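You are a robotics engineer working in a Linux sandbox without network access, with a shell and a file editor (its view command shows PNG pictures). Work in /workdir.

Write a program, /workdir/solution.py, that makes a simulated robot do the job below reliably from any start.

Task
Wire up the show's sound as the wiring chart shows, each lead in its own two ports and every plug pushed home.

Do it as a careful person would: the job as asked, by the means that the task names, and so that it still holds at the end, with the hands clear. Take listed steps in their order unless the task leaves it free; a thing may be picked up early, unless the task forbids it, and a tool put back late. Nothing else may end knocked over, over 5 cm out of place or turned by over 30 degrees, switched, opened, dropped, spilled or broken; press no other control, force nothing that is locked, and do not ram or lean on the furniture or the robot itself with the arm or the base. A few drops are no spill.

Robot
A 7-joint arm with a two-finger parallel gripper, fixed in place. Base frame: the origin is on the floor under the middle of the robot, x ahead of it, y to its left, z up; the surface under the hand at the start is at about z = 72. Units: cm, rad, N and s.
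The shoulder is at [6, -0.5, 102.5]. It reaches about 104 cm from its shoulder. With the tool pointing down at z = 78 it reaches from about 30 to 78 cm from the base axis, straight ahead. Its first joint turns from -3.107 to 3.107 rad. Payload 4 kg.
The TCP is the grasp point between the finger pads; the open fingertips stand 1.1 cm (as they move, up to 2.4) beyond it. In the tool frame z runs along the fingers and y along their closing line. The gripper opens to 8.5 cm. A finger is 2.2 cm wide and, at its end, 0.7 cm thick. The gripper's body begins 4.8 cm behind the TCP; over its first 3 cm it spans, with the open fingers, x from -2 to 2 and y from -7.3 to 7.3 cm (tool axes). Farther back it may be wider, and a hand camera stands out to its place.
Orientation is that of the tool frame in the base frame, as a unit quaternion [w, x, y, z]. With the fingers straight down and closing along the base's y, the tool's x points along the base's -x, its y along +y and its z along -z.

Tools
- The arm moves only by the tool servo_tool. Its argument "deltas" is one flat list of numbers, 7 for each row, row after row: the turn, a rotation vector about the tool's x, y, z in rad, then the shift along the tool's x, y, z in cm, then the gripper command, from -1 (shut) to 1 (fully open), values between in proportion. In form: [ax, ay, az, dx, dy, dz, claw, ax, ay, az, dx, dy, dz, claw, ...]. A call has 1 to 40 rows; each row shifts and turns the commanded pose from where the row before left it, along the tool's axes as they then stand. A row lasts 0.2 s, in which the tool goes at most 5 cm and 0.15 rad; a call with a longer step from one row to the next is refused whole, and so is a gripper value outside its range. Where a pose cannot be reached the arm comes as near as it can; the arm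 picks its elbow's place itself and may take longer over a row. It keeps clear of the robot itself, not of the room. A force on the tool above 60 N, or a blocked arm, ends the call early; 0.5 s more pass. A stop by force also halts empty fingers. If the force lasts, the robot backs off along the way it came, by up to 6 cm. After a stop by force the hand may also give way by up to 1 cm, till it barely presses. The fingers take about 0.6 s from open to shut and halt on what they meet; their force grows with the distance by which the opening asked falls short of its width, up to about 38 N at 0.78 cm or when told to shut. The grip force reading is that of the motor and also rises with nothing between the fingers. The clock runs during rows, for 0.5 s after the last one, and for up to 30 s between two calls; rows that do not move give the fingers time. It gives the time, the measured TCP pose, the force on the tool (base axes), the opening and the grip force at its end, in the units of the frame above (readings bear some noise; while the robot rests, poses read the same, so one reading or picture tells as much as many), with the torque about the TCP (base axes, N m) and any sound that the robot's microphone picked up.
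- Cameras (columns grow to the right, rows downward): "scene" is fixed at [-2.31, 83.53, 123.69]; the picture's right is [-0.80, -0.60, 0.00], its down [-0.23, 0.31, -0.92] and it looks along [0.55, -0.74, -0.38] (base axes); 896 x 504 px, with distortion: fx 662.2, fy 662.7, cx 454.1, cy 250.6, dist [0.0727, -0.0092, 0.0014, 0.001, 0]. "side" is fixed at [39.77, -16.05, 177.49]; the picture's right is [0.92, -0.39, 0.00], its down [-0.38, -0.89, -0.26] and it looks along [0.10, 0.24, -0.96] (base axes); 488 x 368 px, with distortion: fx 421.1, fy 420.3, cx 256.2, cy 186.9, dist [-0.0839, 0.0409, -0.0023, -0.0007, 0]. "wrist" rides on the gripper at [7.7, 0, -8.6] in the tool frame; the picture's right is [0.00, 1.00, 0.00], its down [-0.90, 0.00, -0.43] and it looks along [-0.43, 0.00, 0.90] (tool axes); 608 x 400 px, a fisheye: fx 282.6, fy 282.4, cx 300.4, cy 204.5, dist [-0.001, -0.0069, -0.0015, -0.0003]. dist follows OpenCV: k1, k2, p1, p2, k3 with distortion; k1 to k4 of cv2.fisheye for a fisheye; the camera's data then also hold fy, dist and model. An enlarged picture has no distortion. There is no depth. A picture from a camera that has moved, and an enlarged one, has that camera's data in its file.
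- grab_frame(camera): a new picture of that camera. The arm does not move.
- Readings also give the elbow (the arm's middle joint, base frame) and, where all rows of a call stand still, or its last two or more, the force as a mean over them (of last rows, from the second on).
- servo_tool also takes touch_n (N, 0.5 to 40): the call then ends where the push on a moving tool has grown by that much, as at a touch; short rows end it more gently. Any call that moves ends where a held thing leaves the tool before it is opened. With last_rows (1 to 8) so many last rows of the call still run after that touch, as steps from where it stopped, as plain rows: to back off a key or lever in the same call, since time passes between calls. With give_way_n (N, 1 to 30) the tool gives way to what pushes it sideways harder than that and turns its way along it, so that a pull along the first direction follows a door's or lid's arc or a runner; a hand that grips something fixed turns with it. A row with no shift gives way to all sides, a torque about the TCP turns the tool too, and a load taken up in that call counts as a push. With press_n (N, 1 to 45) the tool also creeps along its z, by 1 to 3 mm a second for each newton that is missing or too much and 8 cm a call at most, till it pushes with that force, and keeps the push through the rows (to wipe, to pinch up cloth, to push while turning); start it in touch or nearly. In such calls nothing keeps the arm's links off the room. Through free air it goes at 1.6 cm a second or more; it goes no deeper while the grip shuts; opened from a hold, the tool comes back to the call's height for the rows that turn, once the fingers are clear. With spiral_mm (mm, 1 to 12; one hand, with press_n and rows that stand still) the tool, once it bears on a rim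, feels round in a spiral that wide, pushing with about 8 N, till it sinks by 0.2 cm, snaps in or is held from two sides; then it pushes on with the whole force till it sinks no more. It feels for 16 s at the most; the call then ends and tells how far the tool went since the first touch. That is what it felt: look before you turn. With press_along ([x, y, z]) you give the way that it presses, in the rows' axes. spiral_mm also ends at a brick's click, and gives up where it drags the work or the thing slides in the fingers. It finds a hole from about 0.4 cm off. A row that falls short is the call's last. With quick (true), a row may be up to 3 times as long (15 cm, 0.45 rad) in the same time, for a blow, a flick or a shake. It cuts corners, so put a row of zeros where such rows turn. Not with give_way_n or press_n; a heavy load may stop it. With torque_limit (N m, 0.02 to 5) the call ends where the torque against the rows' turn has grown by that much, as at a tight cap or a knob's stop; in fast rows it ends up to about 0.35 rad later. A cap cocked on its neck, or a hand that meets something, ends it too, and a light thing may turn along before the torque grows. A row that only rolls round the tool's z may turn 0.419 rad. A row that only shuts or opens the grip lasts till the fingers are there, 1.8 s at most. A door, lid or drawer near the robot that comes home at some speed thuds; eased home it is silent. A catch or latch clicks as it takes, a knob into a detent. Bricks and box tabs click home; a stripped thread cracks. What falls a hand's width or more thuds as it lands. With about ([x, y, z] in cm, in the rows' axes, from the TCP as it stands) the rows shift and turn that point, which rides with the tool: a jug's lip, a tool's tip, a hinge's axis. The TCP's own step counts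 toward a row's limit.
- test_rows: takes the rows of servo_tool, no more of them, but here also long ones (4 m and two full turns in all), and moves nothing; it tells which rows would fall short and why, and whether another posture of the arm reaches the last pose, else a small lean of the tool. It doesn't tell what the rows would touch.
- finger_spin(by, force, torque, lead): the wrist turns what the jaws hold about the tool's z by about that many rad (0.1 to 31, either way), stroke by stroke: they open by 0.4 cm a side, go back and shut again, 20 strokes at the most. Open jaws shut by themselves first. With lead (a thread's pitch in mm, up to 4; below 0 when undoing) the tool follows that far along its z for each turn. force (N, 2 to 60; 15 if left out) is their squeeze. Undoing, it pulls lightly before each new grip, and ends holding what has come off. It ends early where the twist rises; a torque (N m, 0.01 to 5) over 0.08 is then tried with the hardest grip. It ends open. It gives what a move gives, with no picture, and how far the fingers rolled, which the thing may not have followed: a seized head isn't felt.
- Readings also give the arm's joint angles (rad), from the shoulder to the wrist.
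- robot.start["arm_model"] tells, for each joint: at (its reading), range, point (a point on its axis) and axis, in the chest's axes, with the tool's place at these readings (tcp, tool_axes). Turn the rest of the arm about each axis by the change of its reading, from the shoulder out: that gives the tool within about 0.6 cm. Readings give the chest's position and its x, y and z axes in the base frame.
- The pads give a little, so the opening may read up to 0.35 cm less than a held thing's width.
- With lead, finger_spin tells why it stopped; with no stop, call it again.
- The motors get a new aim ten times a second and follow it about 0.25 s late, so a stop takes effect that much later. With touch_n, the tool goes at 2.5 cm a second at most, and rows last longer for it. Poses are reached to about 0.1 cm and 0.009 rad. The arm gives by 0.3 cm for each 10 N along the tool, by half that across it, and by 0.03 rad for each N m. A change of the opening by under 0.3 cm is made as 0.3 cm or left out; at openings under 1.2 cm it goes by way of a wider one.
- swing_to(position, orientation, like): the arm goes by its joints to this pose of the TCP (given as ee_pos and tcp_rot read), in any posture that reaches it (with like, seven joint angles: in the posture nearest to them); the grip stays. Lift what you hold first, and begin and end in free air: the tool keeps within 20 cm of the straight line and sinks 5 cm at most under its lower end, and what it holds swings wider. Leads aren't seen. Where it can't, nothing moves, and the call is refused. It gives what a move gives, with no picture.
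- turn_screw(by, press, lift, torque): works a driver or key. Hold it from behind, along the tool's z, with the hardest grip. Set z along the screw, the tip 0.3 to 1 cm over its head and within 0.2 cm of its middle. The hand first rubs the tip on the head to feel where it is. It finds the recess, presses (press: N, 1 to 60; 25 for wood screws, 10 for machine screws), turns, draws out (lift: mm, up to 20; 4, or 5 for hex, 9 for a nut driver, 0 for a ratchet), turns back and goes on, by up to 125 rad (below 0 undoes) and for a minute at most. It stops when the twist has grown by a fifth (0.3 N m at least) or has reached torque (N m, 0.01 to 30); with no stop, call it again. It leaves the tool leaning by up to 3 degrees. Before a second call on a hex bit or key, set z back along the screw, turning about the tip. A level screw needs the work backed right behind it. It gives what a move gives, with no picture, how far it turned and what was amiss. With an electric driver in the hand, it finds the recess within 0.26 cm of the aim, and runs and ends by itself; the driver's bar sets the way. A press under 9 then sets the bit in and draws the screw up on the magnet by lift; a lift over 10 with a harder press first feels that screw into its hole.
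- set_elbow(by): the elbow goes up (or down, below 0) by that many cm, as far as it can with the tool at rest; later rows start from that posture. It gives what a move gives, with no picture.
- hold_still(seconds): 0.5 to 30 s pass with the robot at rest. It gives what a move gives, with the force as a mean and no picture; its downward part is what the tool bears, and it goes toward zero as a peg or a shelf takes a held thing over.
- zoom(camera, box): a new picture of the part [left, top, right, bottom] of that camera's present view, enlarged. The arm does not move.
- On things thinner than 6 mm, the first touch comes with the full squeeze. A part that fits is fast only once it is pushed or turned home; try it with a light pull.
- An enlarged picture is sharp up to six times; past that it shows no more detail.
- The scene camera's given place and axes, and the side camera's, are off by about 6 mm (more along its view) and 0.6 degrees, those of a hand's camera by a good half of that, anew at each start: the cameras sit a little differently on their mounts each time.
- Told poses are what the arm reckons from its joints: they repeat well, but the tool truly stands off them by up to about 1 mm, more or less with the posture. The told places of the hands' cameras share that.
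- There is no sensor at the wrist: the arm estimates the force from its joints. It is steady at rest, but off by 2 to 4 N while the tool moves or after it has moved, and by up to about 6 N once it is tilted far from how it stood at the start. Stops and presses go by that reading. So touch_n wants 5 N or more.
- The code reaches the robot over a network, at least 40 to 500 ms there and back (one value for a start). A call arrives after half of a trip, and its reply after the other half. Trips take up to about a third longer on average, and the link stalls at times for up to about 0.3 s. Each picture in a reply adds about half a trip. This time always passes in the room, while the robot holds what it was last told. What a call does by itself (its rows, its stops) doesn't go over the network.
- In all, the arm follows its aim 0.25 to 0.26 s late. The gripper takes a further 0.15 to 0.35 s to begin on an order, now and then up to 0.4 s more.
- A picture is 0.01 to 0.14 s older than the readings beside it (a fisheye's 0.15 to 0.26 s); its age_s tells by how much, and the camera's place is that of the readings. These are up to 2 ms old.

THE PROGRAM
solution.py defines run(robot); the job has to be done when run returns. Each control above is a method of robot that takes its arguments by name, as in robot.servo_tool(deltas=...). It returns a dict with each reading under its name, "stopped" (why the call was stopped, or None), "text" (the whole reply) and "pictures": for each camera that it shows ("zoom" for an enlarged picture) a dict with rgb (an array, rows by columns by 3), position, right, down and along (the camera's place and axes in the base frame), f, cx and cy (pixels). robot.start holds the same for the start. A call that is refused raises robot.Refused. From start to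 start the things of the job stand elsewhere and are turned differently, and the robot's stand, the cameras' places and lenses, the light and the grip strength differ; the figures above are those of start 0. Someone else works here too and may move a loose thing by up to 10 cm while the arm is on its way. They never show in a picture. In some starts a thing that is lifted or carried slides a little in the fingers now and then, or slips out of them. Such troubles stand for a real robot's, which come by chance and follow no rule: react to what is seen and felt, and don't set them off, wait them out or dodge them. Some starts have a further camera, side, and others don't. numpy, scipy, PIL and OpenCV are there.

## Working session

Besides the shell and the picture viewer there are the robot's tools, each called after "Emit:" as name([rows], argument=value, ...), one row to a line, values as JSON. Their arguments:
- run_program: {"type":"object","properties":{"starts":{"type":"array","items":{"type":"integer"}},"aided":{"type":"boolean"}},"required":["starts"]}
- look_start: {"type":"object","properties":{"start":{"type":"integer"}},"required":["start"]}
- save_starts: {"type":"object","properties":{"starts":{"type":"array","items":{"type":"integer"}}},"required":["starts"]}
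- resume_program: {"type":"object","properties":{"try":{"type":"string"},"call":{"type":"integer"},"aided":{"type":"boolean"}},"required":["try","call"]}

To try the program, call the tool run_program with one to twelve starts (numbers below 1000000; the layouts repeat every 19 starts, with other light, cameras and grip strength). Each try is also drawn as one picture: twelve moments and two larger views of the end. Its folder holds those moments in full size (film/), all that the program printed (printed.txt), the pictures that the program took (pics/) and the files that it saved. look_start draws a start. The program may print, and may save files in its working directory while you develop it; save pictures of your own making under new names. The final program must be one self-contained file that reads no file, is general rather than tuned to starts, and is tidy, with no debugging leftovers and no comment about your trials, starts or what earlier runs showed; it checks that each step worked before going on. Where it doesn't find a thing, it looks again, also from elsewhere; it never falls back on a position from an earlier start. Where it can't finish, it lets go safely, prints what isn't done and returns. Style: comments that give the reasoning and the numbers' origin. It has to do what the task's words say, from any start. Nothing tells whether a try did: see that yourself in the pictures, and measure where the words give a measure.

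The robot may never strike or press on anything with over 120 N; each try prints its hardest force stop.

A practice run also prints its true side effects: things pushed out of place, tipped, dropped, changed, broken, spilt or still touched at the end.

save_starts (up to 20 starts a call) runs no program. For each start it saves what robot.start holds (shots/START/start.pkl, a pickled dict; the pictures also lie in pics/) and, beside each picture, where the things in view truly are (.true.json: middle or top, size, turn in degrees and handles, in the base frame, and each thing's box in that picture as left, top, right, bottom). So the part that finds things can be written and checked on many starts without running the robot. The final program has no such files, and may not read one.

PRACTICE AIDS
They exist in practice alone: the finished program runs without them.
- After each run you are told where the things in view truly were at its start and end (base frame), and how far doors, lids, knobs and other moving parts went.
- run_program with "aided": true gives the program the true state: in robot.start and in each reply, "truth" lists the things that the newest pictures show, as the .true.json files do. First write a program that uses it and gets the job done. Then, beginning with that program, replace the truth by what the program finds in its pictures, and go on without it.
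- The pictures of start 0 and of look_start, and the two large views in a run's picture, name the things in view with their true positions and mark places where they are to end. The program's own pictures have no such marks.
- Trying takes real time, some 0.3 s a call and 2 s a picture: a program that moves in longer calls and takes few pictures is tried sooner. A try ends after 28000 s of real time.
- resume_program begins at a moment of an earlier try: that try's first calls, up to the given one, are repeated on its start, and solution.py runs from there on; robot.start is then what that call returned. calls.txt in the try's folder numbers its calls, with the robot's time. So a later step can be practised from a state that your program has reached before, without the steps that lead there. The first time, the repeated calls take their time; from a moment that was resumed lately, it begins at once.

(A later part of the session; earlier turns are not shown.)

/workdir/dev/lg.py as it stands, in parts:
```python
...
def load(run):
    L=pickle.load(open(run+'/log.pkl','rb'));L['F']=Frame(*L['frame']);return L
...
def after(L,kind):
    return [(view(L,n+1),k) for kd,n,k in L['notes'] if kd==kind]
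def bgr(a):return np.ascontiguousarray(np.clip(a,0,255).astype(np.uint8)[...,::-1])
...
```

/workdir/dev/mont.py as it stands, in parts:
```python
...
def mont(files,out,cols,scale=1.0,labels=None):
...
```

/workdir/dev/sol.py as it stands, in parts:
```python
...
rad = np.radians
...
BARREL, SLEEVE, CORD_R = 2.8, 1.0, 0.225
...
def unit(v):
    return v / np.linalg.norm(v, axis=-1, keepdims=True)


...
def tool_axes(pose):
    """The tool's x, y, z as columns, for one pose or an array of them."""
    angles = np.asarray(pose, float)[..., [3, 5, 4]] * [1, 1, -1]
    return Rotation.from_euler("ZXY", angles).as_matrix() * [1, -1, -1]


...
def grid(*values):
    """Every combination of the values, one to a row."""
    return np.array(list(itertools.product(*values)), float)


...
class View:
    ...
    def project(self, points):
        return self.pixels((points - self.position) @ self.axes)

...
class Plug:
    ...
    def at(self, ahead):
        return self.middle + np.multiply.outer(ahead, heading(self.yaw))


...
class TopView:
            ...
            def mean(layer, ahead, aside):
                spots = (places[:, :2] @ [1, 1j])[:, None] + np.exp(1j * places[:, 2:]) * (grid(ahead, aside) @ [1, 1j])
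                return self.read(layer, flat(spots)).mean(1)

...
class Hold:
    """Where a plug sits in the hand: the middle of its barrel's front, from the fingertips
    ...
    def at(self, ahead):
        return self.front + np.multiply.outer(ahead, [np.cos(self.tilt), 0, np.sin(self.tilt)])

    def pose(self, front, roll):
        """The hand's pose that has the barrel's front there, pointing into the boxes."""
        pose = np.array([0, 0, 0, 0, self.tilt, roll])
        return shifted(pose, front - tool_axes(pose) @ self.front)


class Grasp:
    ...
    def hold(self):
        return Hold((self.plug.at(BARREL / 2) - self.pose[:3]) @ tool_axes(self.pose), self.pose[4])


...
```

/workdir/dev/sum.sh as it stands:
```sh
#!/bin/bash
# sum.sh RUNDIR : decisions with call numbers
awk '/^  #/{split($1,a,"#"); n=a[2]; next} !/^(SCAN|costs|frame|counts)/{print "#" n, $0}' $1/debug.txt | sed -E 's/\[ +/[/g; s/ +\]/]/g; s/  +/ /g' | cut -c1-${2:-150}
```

View /workdir/dev/m1.png

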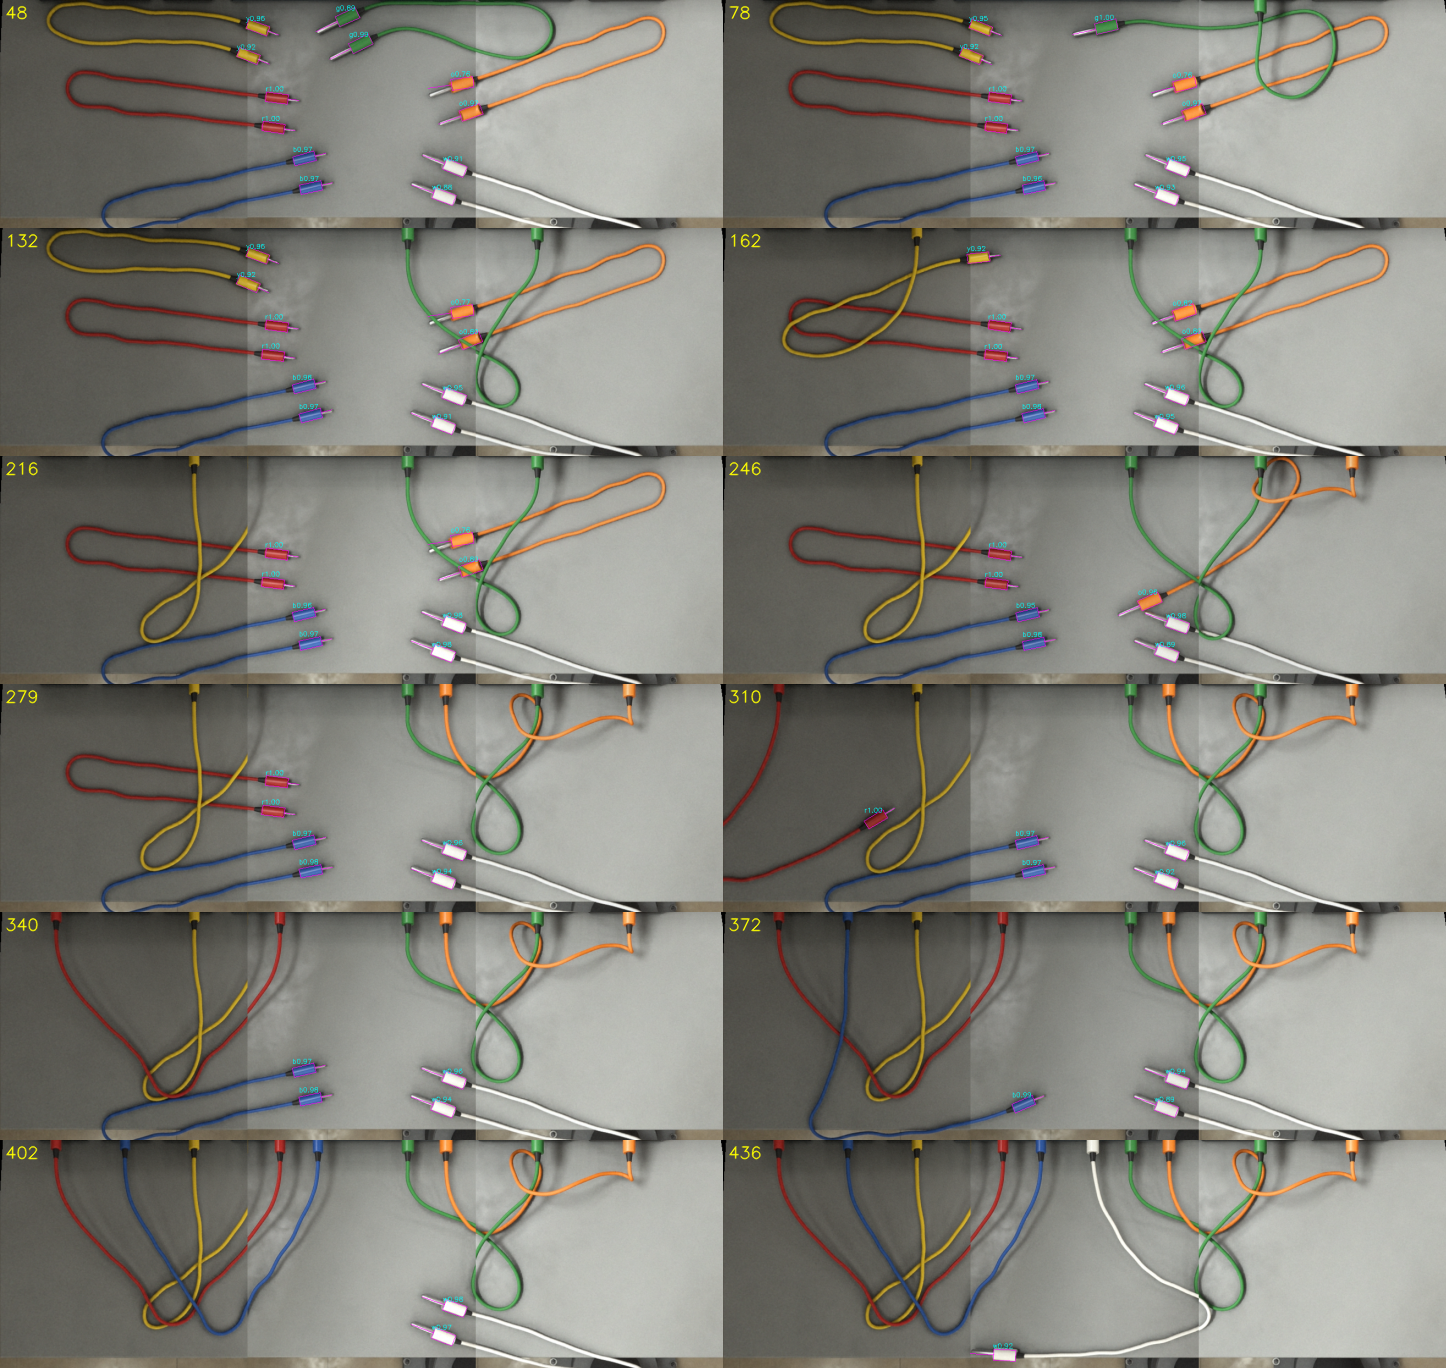

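```bash
cd /workdir; for s in 0 2; do echo == $s; grep -E "press_n" runs/014_start$s/debug.txt | sed -E 's/q=\[[^]]*\]//; s/  +/ /g' | cut -c1-330; done; dev/sum.sh runs/014_start0 130 | tail -32
```

```text
== 0
 #56 servo t=87/122 [ -1.56 -25.2 3.8 ] [-0. 4. 0.] F[-11. -2. 2.] o=1.40 {'press_n': 30, 'spiral_mm': 3} the tool went since the first touch: [2.37, -0.07, 0.05] | heard: snap | stopped in row 3: it sank and bears again, or is held from two sides; the commanded pose is now the measured one
 #158 servo t=262/375 [-1.34 -7.48 3.67] [-0. 7. -1.] F[-9. -1. 0.] o=1.45 {'press_n': 30, 'spiral_mm': 3} the tool went since the first touch: [2.02, 0.06, -0.19] | heard: snap | stopped in row 3: it sank and bears again, or is held from two sides; the commanded pose is now the measured one
 #192 servo t=315/469 [-1.59 19.91 3.66] [-0. 4. -2.] F[-11. -3. 1.] o=1.20 {'press_n': 30, 'spiral_mm': 3} the tool went since the first touch: [1.34, 0.02, -0.15] | heard: snap | stopped in row 3: it sank and bears again, or is held from two sides; the commanded pose is now the measured one
 #322 servo t=544/802 [ -1.41 -35.79 3.83] [-0. 4. 1.] F[-10. -0. -0.] o=1.45 {'press_n': 30, 'spiral_mm': 3} the tool went since the first touch: [1.85, -0.05, 0.28] | heard: snap | stopped in row 3: it sank and bears again, or is held from two sides; the commanded pose is now the measured one
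 #462 servo t=763/1092 [-1.73 35.89 3.92] [ 0. 3. -4.] F[-12. -3. 1.] o=1.15 {'press_n': 30, 'spiral_mm': 3} the tool went since the first touch: [1.17, 0.11, -0.02] | heard: snap | stopped in row 3: it sank and bears again, or is held from two sides; the commanded pose is now the measured one
 #496 servo t=819/1208 [-1.6 7.3 3.79] [-0. 4. -1.] F[-13. -1. 1.] o=1.15 {'press_n': 30, 'spiral_mm': 3} the tool went since the first touch: [1.72, 0.01, 0.1] | heard: snap | stopped in row 3: it sank and bears again, or is held from two sides; the commanded pose is now the measured one
 #548 servo t=902/1394 [-1.64 27.9 3.66] [-0. 4. -2.] F[-14. -2. 0.] o=1.20 {'press_n': 30, 'spiral_mm': 3} the tool went since the first touch: [1.56, 0.04, 0.0] | heard: snap | stopped in row 3: it sank and bears again, or is held from two sides; the commanded pose is now the measured one
 #584 servo t=957/1489 [-1.62 2.89 3.76] [-0. 4. -2.] F[-14. -1. 1.] o=1.15 {'press_n': 30, 'spiral_mm': 3} the tool went since the first touch: [1.43, 0.03, 0.05] | heard: snap | stopped in row 3: it sank and bears again, or is held from two sides; the commanded pose is now the measured one
 #619 servo t=1013/1578 [ -1.56 -20.41 3.64] [0. 4. 0.] F[-11. -1. 1.] o=1.40 {'press_n': 30, 'spiral_mm': 3} the tool went since the first touch: [1.78, -0.05, 0.06] | heard: snap | stopped in row 3: it sank and bears again, or is held from two sides; the commanded pose is now the measured one
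 #650 servo t=1062/1671 [-1.58 -3.12 3.6 ] [ 0. 4. -1.] F[-12. -2. 1.] o=1.40 {'press_n': 30, 'spiral_mm': 3} the tool went since the first touch: [2.42, 0.04, 0.05] | heard: snap | stopped in row 3: it sank and bears again, or is held from two sides; the commanded pose is now the measured one
== 2
 #63 servo t=94/137 [ -1.8 -24.96 3.88] [ 0. -1. -0.] F[-15. -0. 5.] o=1.40 {'press_n': 30, 'spiral_mm': 3} the tool went since the first touch: [0.04, -2.38, -0.07] | heard: snap | stopped in row 3: it sank and bears again, or is held from two sides; the commanded pose is now the measured one
 #112 servo t=163/254 [-1.9 -7.3 3.74] [ 0. 4. -1.] F[-15. -1. 5.] o=1.40 {'press_n': 30, 'spiral_mm': 3} the tool went since the first touch: [0.1, -2.35, 0.1] | heard: snap | stopped in row 3: it sank and bears again, or is held from two sides; the commanded pose is now the measured one
 #147 servo t=213/341 [-1.56 20.14 3.59] [ 0. -0. 8.] F[-17. -1. 5.] o=1.20 {'press_n': 30, 'spiral_mm': 3} the tool went since the first touch: [0.07, -1.65, 0.01] | heard: snap | stopped in row 3: it sank and bears again, or is held from two sides; the commanded pose is now the measured one
 #200 servo t=288/461 [-1.52 11.9 3.68] [ 0. 0. -2.] F[-17. 0. 5.] o=1.17 {'press_n': 30, 'spiral_mm': 3} the tool went since the first touch: [0.06, -1.64, 0.06] | heard: snap | stopped in row 3: it sank and bears again, or is held from two sides; the commanded pose is now the measured one
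 #231 servo t=331/555 [ -1.63 -35.54 3.78] [-0. 3. 1.] F[-16. 0. 6.] o=1.43 {'press_n': 30, 'spiral_mm': 3} the tool went since the first touch: [0.02, -2.53, 0.27] | heard: snap | stopped in row 3: it sank and bears again, or is held from two sides; the commanded pose is now the measured one
 #260 servo t=371/647 [ -1.89 -11.65 3.75] [-0. 3. -0.] F[-14. -1. 5.] o=1.43 {'press_n': 30, 'spiral_mm': 3} the tool went since the first touch: [0.08, -2.39, -0.07] | heard: snap | stopped in row 3: it sank and bears again, or is held from two sides; the commanded pose is now the measured one
 #293 servo t=417/736 [-1.45 36.38 3.52] [-0. 3. 33.] F[-16. -2. 4.] o=1.20 {'press_n': 30, 'spiral_mm': 3} the tool went since the first touch: [0.17, -1.64, -0.13] | heard: snap | stopped in row 3: it sank and bears again, or is held from two sides; the commanded pose is now the measured one
 #325 servo t=460/816 [-1.55 7.49 3.86] [ 0. 4. -2.] F[-16. -1. 5.] o=1.17 {'press_n': 30, 'spiral_mm': 3} the tool went since the first touch: [0.19, -1.51, -0.12] | heard: snap | stopped in row 3: it sank and bears again, or is held from two sides; the commanded pose is now the measured one
 #356 servo t=502/894 [-1.42 28.23 3.53] [-0. 3. 18.] F[-15. -2. 5.] o=1.20 {'press_n': 30, 'spiral_mm': 3} the tool went since the first touch: [0.13, -1.66, -0.08] | heard: snap | stopped in row 3: it sank and bears again, or is held from two sides; the commanded pose is now the measured one
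 #387 servo t=544/972 [-1.6 3.09 3.57] [-0. 4. -2.] F[-16. -1. 5.] o=1.20 {'press_n': 30, 'spiral_mm': 3} the tool went since the first touch: [0.05, -1.64, -0.08] | heard: snap | stopped in row 3: it sank and bears again, or is held from two sides; the commanded pose is now the measured one
 #416 servo t=582/1040 [-1.82 -2.89 3.53] [-0. 9. -1.] F[-12. 0. 4.] o=1.40 {'press_n': 30, 'spiral_mm': 3} the tool went since the first touch: [0.04, -2.05, 0.03] | heard: snap | stopped in row 3: it sank and bears again, or is held from two sides; the commanded pose is now the measured one
 #452 servo t=635/1139 [ -1.87 -20.15 3.56] [ 0. 3. -0.] F[-14. -0. 4.] o=1.43 {'press_n': 30, 'spiral_mm': 3} the tool went since the first touch: [0.05, -2.44, 0.07] | heard: snap | stopped in row 3: it sank and bears again, or is held from two sides; the commanded pose is now the measured one
#146 GRASP green MIXER B [-3.7 -33.64] [-4.07 -33.4 0.67] [-39.56 18. 9.] 2.4 cost 1.28
#158 FRONT [0.37 -0.04 -0.69] [0.37 -0.04 -0.69] True
#181 GRASP yellow STOVE OUT [-5.61 8.97] [-5.62 9.42 0.49] [-87.42 14. 6.] 2.2 cost 0.4
#192 FRONT [0.33 -0.06 -0.59] [0.33 -0.06 -0.59] True
#212 SHIFT rake yellow [-2.14 8.97] -79.76 [-2.16 8.96 0.64] [-79.76 0. 28.] behind 0.0 cost 1.08
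#237 SHIFT rake yellow [-2.23 9.09] -78.84 [-2.37 9.68 0.64] [-78.84 0. 28.] behind 0.6 cost 2.41
#262 SHIFT rake yellow [-2.61 9.18] -80.1 [-2.59 9.18 0.57] [-80.1 0. 25.] behind 0.0 cost 3.36
#288 SHIFT cord yellow [-3.08 9.25] -79.72 [-5.6 23.4 0.08] [86.28 0. -5.] behind 14.4 cost 3.03
#288 GOAL [-7.1 24.9 1.] 86.28 plug to [-8.03 10.53 1.]
#310 GRASP orange SPEAKER IN [-14.58 -7.23] [-14.66 -7.47 0.3] [72.34 14. 0.] 2.4 cost 0.25
#322 FRONT [0.3 -0.04 -0.07] [0.3 -0.04 -0.07] True
#341 TROUBLE the orange plug is not where it was seen
#359 TROUBLE the orange plug is not where it was seen
#376 TROUBLE the orange plug is not where it was seen
#393 TROUBLE the orange plug is not where it was seen
#411 TROUBLE the orange plug is not where it was seen
#429 SHIFT cord red [-14.93 15.83] -100.41 [-13.76 23.13 0.21] [81.59 -7. -5.] behind 7.4 cost 2.43
#429 GOAL [-10.76 18.63 1.] 101.59 plug to [-9.28 11.38 1.]
#451 GRASP red HOST OUT [-12.6 11.66] [-12.62 12.11 0.58] [-86.21 14. 9.] 2.2 cost 0.55
#462 FRONT [0.15 -0.08 -0.42] [0.15 -0.08 -0.42] True
#485 GRASP red MIXER IN 2 [-11.03 13.71] [-11.07 14.16 0.3] [-84.72 14. 0.] 2.2 cost 0.01
#496 FRONT [0.37 -0.06 -0.28] [0.37 -0.06 -0.28] True
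#516 SHIFT cord yellow [-1.25 23.21] 29.12 [-19.81 26.22 0.21] [-35.88 -7. -5.] behind 23.4 cost 4.21
#516 GOAL [-15.31 24.72 1.] -75.88 plug to [-9.6 2.02 1.]
#537 GRASP blue GUEST OUT [-20.07 10.] [-20.1 10.44 0.3] [-85.29 14. 0.] 2.2 cost 0.03
#548 FRONT [0.29 -0.07 -0.41] [0.29 -0.07 -0.41] True
#572 GRASP blue MIXER IN 3 [-23.66 12.35] [-23.79 12.78 0.3] [-73.75 14. 0.] 2.2 cost 0.0
#584 FRONT [0.24 -0.07 -0.32] [0.24 -0.07 -0.32] True
#607 GRASP white RECORDER A [-20.46 -5.21] [-20.58 -5.64 0.3] [73.83 14. 0.] 2.4 cost 0.0
#619 FRONT [0.28 -0.06 -0.33] [0.28 -0.06 -0.33] True
#639 GRASP white MIXER A [-24.11 -3.77] [-24.24 -4.2 0.3] [73.31 14. 0.] 2.4 cost 0.03
#650 FRONT [0.29 -0.07 -0.36] [0.29 -0.07 -0.36] True
```

```bash
cd /workdir; cat dev/mont.py; python3 - <<'E'
import sys;sys.path.insert(0,'dev')
from off1 import *
L=load('runs/014_start2')
hs=after(L,'hand');ps=after(L,'pushed');ss=after(L,'seat')
ims=[]
for i in (0,2,4,6,8,10):
    for v,k in (hs[2*i],hs[2*i+1],ps[i],ss[i]):
        print(v.rgb.shape,end=' ')
        ims.append(cv2.resize(bgr(v.rgb),None,fx=300/v.rgb.shape[0],fy=300/v.rgb.shape[0],interpolation=cv2.INTER_AREA))
mont(ims,'dev/m1.png',8,1.0)
E
```

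```text
import cv2,numpy as np,sys
def mont(files,out,cols,scale=1.0,labels=None):
    ims=[]
    for i,f in enumerate(files):
        im=cv2.imread(f) if isinstance(f,str) else f.copy()
        if scale!=1: im=cv2.resize(im,None,fx=scale,fy=scale,interpolation=cv2.INTER_AREA if scale<1 else cv2.INTER_CUBIC)
        cv2.putText(im,str(labels[i]) if labels else (f[-28:] if isinstance(f,str) else str(i)),(5,18),0,0.55,(0,255,255),1,cv2.LINE_AA)
        ims.append(im)
    h=max(i.shape[0] for i in ims);w=max(i.shape[1] for i in ims)
    rows=(len(ims)+cols-1)//cols
    M=np.zeros((rows*h,cols*w,3),np.uint8)
    for k,im in enumerate(ims):
        M[(k//cols)*h:(k//cols)*h+im.shape[0],(k%cols)*w:(k%cols)*w+im.shape[1]]=im
    cv2.imwrite(out,M)
if __name__=='__main__':
    mont(sys.argv[4:],sys.argv[1],int(sys.argv[2]),float(sys.argv[3]))
(608, 608, 3) (608, 608, 3) (608, 608, 3) (608, 608, 3) (608, 608, 3) (608, 608, 3) (608, 608, 3) (608, 608, 3) (608, 608, 3) (608, 608, 3) (608, 608, 3) (608, 608, 3) (608, 608, 3) (608, 608, 3) (608, 608, 3) (608, 608, 3) (608, 608, 3) (608, 608, 3) (608, 608, 3) (608, 608, 3) (608, 608, 3) (608, 608, 3) (608, 608, 3) (608, 608, 3) 
```

View /workdir/dev/m1.png

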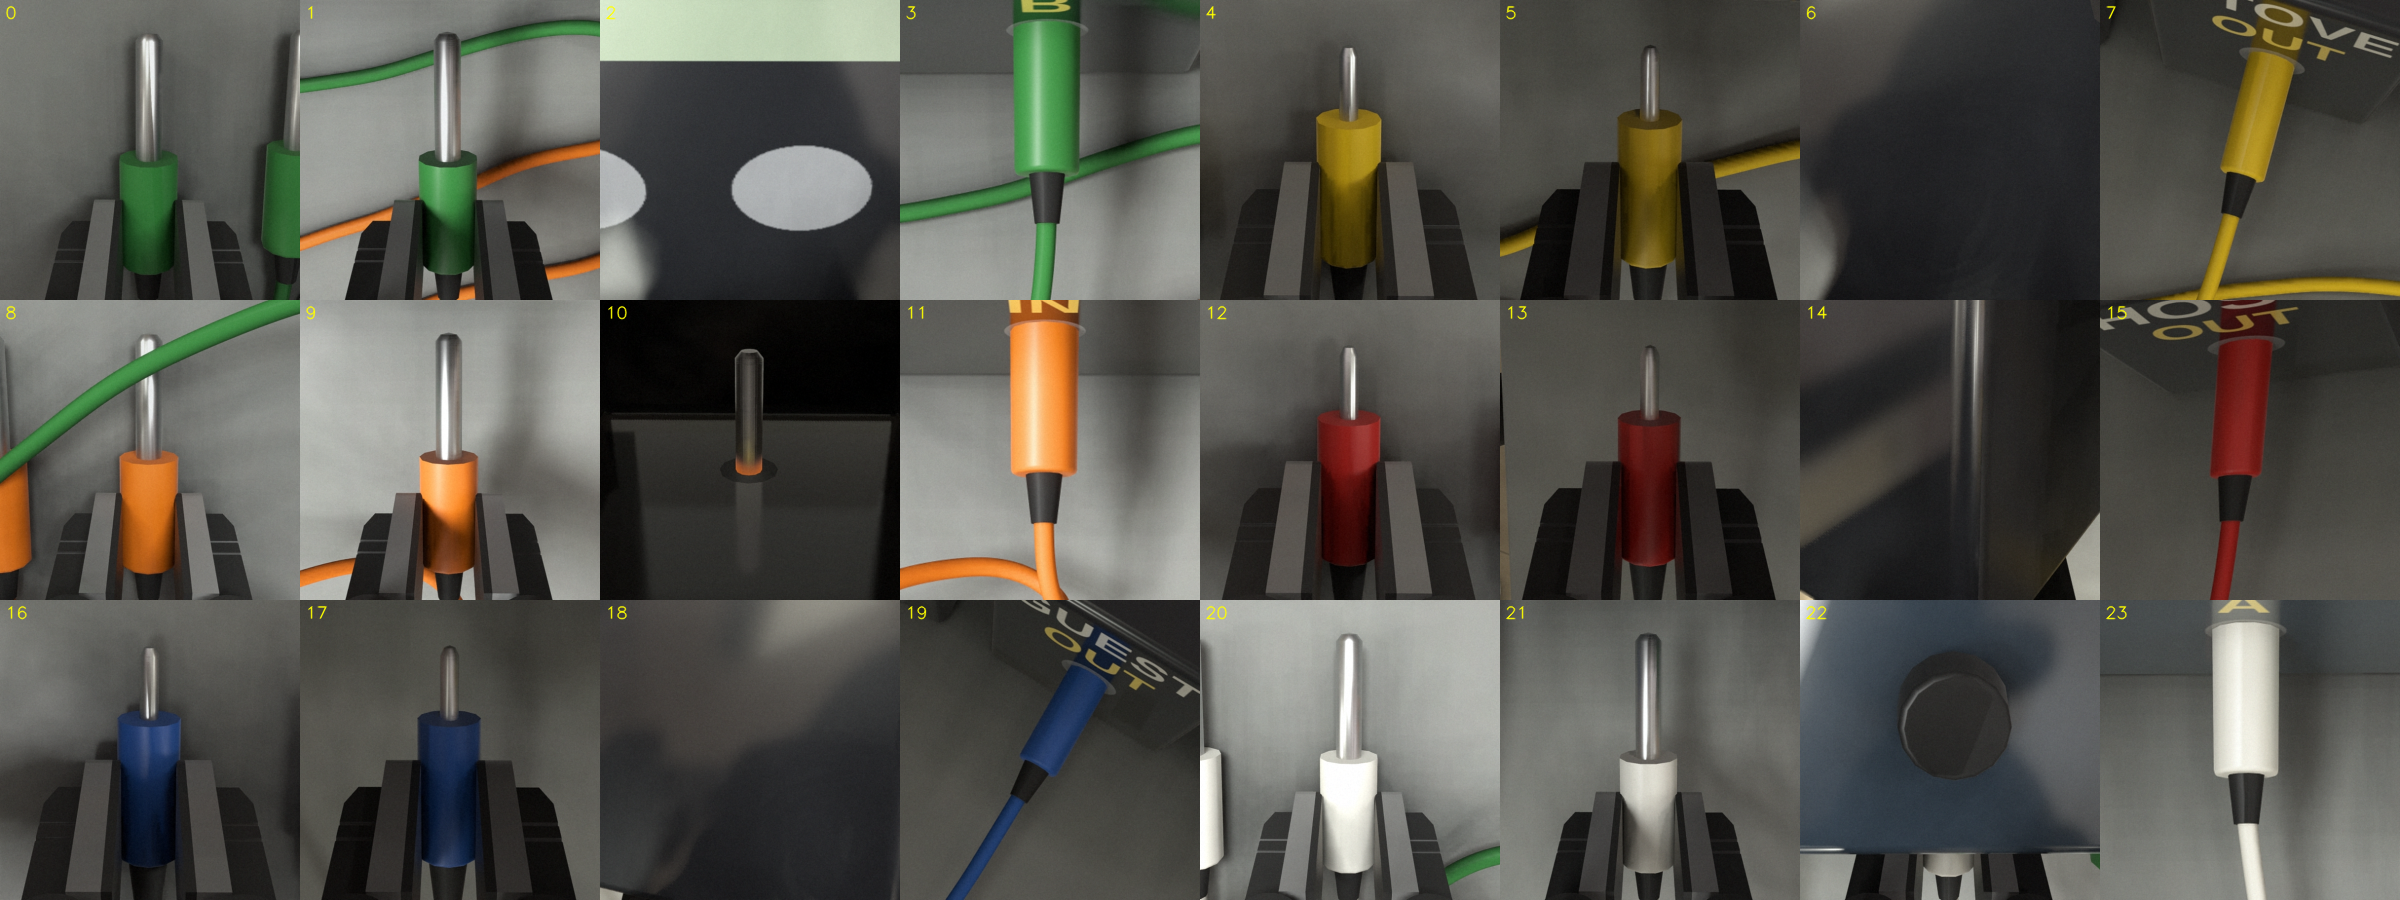

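```bash
cd /workdir; python3 - <<'E'
import json,numpy as np
np.set_printoptions(suppress=True,linewidth=200)
for s in range(19):
    T={}
    import glob
    for f in sorted(glob.glob('shots/%d/pics/*.true.json'%s)):
        for t in json.load(open(f))['things']:
            T[(t['name'],tuple(t['centre']))]=t
    names=set(k[0] for k in T)
    if s==0:print(names)
    print(s,end=' ')
    for k,t in T.items():
        if 'mixer' in k[0].lower():print(t)
    if s>1:break
E
cat dev/lay.py | head -40
```

```text
{'yellow plug', 'green lead', 'orange lead', 'yellow lead', 'red lead', 'blue plug', 'red plug', 'blue lead', 'white plug', 'green plug', 'white lead'}
0 1 2 import sys;sys.path.insert(0,'dev')
from base import *
from mont import mont
import json
R=pickle.load(open('dev/rough.pkl','rb'))
ims=[]
for i in range(19):
    s=pickle.load(open(f'shots/{i}/start.pkl','rb'));c=s['pictures']['wrist']
    x,y,yaw=R[i];f=np.array([np.cos(yaw),np.sin(yaw),0]);l=np.array([-f[1],f[0],0])
    u,v=np.meshgrid(np.arange(55,-55,-1/5.5),np.arange(12,-32,-1/5.5))
    P=np.array([x,y,72.3])+u[...,None]*l+v[...,None]*f
    m=project(c,P).astype(np.float32);im=cv2.remap(c['rgb'][...,::-1],m[...,0],m[...,1],cv2.INTER_CUBIC)
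    ims.append(im);print(i,round(x),round(y),round(np.degrees(yaw)),list(s['pictures']),s['ee_pos'])
mont(ims,'dev/m1.png',3)
```

```bash
cd /workdir; python3 - <<'E'
import sys;sys.path.insert(0,'dev')
from off1 import *
ims=[];lab=[]
for s in (1,3,9,11):
    L=load('runs/014_start%d'%s)
    for v,k in after(L,'seat'):
        if not k['snapped']:
            ims.append(cv2.resize(bgr(v.rgb),(300,300),interpolation=cv2.INTER_AREA));lab.append('%d %s'%(s,k['name']))
print(len(ims))
mont(ims,'dev/m1.png',5,1.0,lab)
E
```

```text
11
```

View /workdir/dev/m1.png

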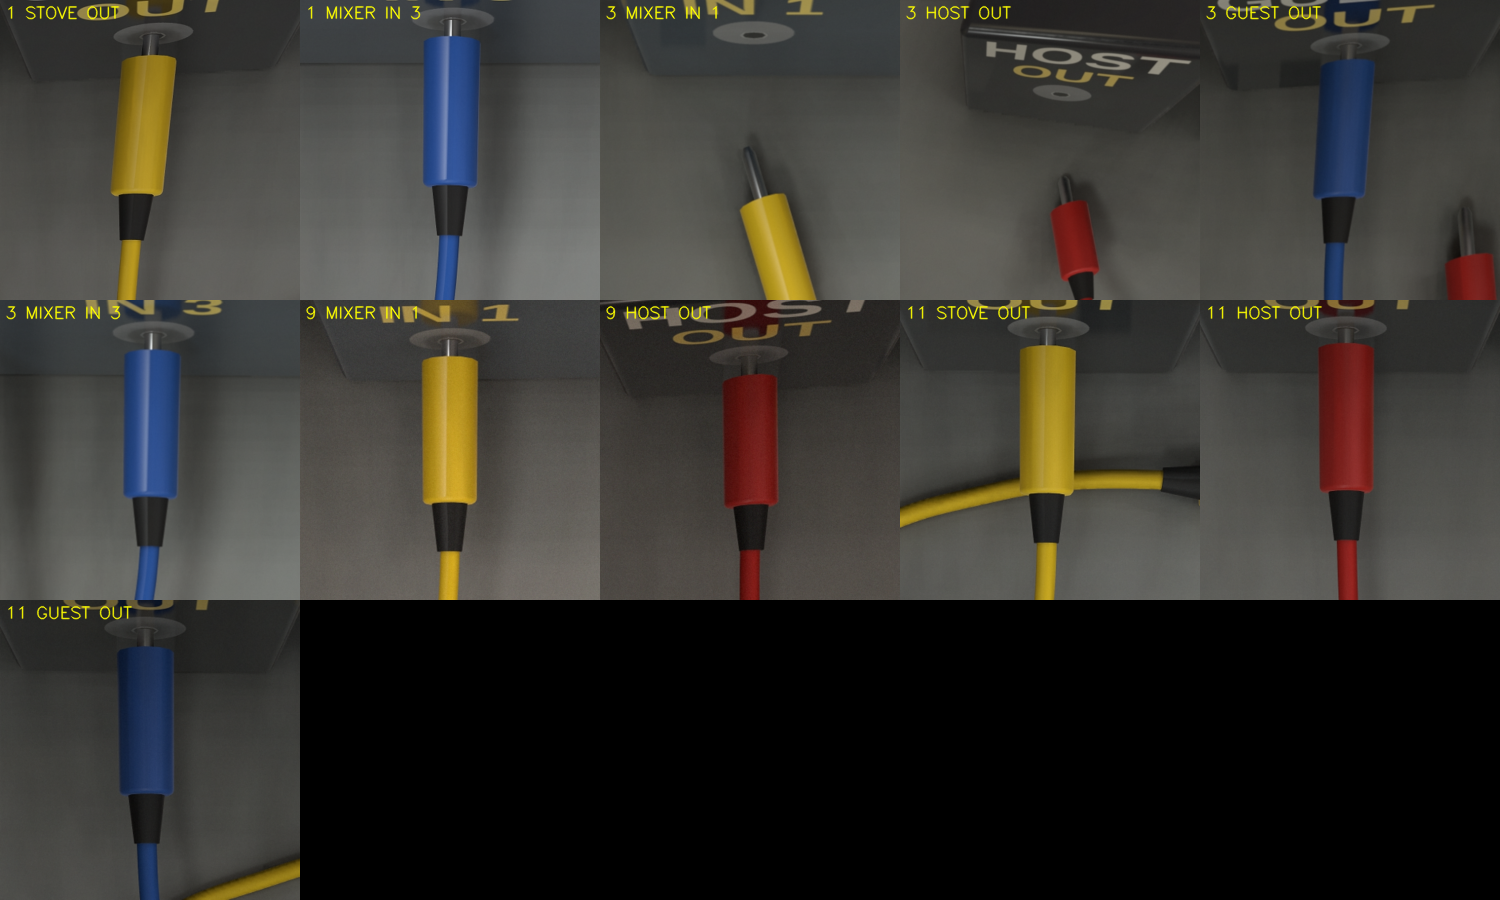

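```bash
cd /workdir; cat > dev/fit1.py <<'E'
from off1 import *

def climb(score, start, steps, rounds=5):
    best = np.array(start, float)
    for shrink in 0.5 ** np.arange(rounds):
        near = best + grid(*[(0, -1, 1, -2, 2)] * len(best)) * steps * shrink
        scores = score(near, shrink)
        best = near[scores.argmax()]
    return best, scores.max()

def outline(eye, fronts, axes, size, gap, pin=True):
    """pairs of points just inside and outside the outline: plugs by 2 by points by 3"""
    r, pin_r, pin_l = size
    side = unit(np.cross(axes, eye - fronts)); near = np.cross(side, axes)
    ahead = ((eye - fronts) * axes).sum(-1)
    t = rad([15, 30, 45, 60, 120, 135, 150, 165])
    pairs = []
    for d in (-gap, gap):
        a = [np.broadcast_to(grid(np.linspace(-BARREL + 0.2, -0.1, 10), (-r - d, r + d), [0]), (len(axes), 20, 3))]
        for end, out in ((0, 1), (-BARREL, -1)):
            rim = np.column_stack([np.full(8, end + 1.3 * out * d), r * np.cos(t), r * np.sin(t)])
            flip = np.column_stack([np.ones((len(axes), 2)), -out * np.sign(ahead - end)])
            a.append(rim * flip[:, None])
        if pin:
            a.append(np.broadcast_to(grid(np.linspace(0.6, pin_l - 0.3, 4), (-pin_r - d, pin_r + d), [0]), (len(axes), 8, 3)))
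        pairs.append(fronts[:, None] + np.concatenate(a, 1) @ np.stack([axes, side, near], 1))
    return pairs

class Edges:
    def __init__(s, view):
        s.view = view; s.cache = {}
    def score(s, fronts, axes, size, gap, pin=True):
        v = s.view
        if gap not in s.cache:
            px = gap * v.f[0] / np.linalg.norm(fronts[0] - v.position)
            s.cache[gap] = cv2.GaussianBlur(np.log(v.rgb.astype(np.float32) + 12), (0, 0), 0.7 * px)
        im = s.cache[gap]
        a, b = [cv2.remap(im, v.project(p).astype(np.float32), None, cv2.INTER_LINEAR, borderMode=cv2.BORDER_REPLICATE) for p in outline(v.position, fronts, axes, size, gap, pin)]
        e = np.linalg.norm(a - b, axis=-1)
        return (e / (e + 0.3)).mean(1)

def fit_hand(v, pose, hold, size):
    E = Edges(v); A = tool_axes(pose)
    ray = unit((pose[:3] - v.position) @ A + hold.at(-1.4)) * [1, 0, 1]; cross = np.array([ray[2], 0, -ray[0]])
    def geo(c):
        ax = np.column_stack([np.cos(hold.tilt + c[:, 2]), c[:, 4], np.sin(hold.tilt + c[:, 2])])
        mid = hold.at(-1.4) + c[:, :1] * cross + c[:, 1:2] * ray + c[:, 3:4] * [0, 1, 0]
        return mid + 1.4 * ax, ax
    def sc(c, gap):
        f, ax = geo(c); return E.score(pose[:3] + f @ A.T, ax @ A.T, size, gap, False)
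    c = grid(np.arange(-1.2, 1.21, 0.06), np.arange(-0.8, 0.81, 0.4), rad(np.arange(-30, 31, 4)), (-0.06, 0, 0.06), [0])
    s = sc(c, 0.06); best = c[s.argmax()]
    best, q = climb(lambda c, k: sc(c, max(0.05 * k, 0.015)), best, [0.03, 0.2, rad(2), 0.03, 0.02], 4)
    f, ax = geo(best[None])
    return best, q, f[0], ax[0]
if __name__=='__main__':
  ims=[];lab=[]
  for s in sys.argv[1:]:
    L=load('runs/014_start'+s);hs=after(L,'hand')
    for i,(v,k) in enumerate(hs):
        h=Hold(k['hold']['front'],k['hold']['tilt']);size=k['plug']['size'];t0=time.time()
        best,q,f,ax=fit_hand(v,k['pose'],h,size)
        d=f+size[2]*ax-h.at(size[2]);c,sn=np.cos(h.tilt),np.sin(h.tilt)
        print('%s %2d %s %-6s q=%.2f along %5.2f down %5.2f pitch %5.1f y %5.2f'%(s,i,'T' if k['pose'][2]<2 else 'P',k['plug']['colour'],q,d[0]*c+d[2]*sn,d[2]*c-d[0]*sn,np.degrees(best[2]),d[1]),end=' | ' if k['pose'][2]<2 else '\n')
  print(time.time()-t0)
E
cd dev && python3 - <<'E'
E
cd /workdir; PYTHONPATH=dev python3 dev/fit1.py 0 1 2 3 9 11
```

```text
Traceback (most recent call last):
  File "/workdir/dev/fit1.py", line 1, in <module>
    from off1 import *
  File "/workdir/dev/off1.py", line 1, in <module>
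    from lg import *
  File "/workdir/dev/lg.py", line 2, in <module>
    from sol import *
  File "/workdir/dev/sol.py", line 16, in <module>
    import cv2
ModuleNotFoundError: No module named 'cv2'
```

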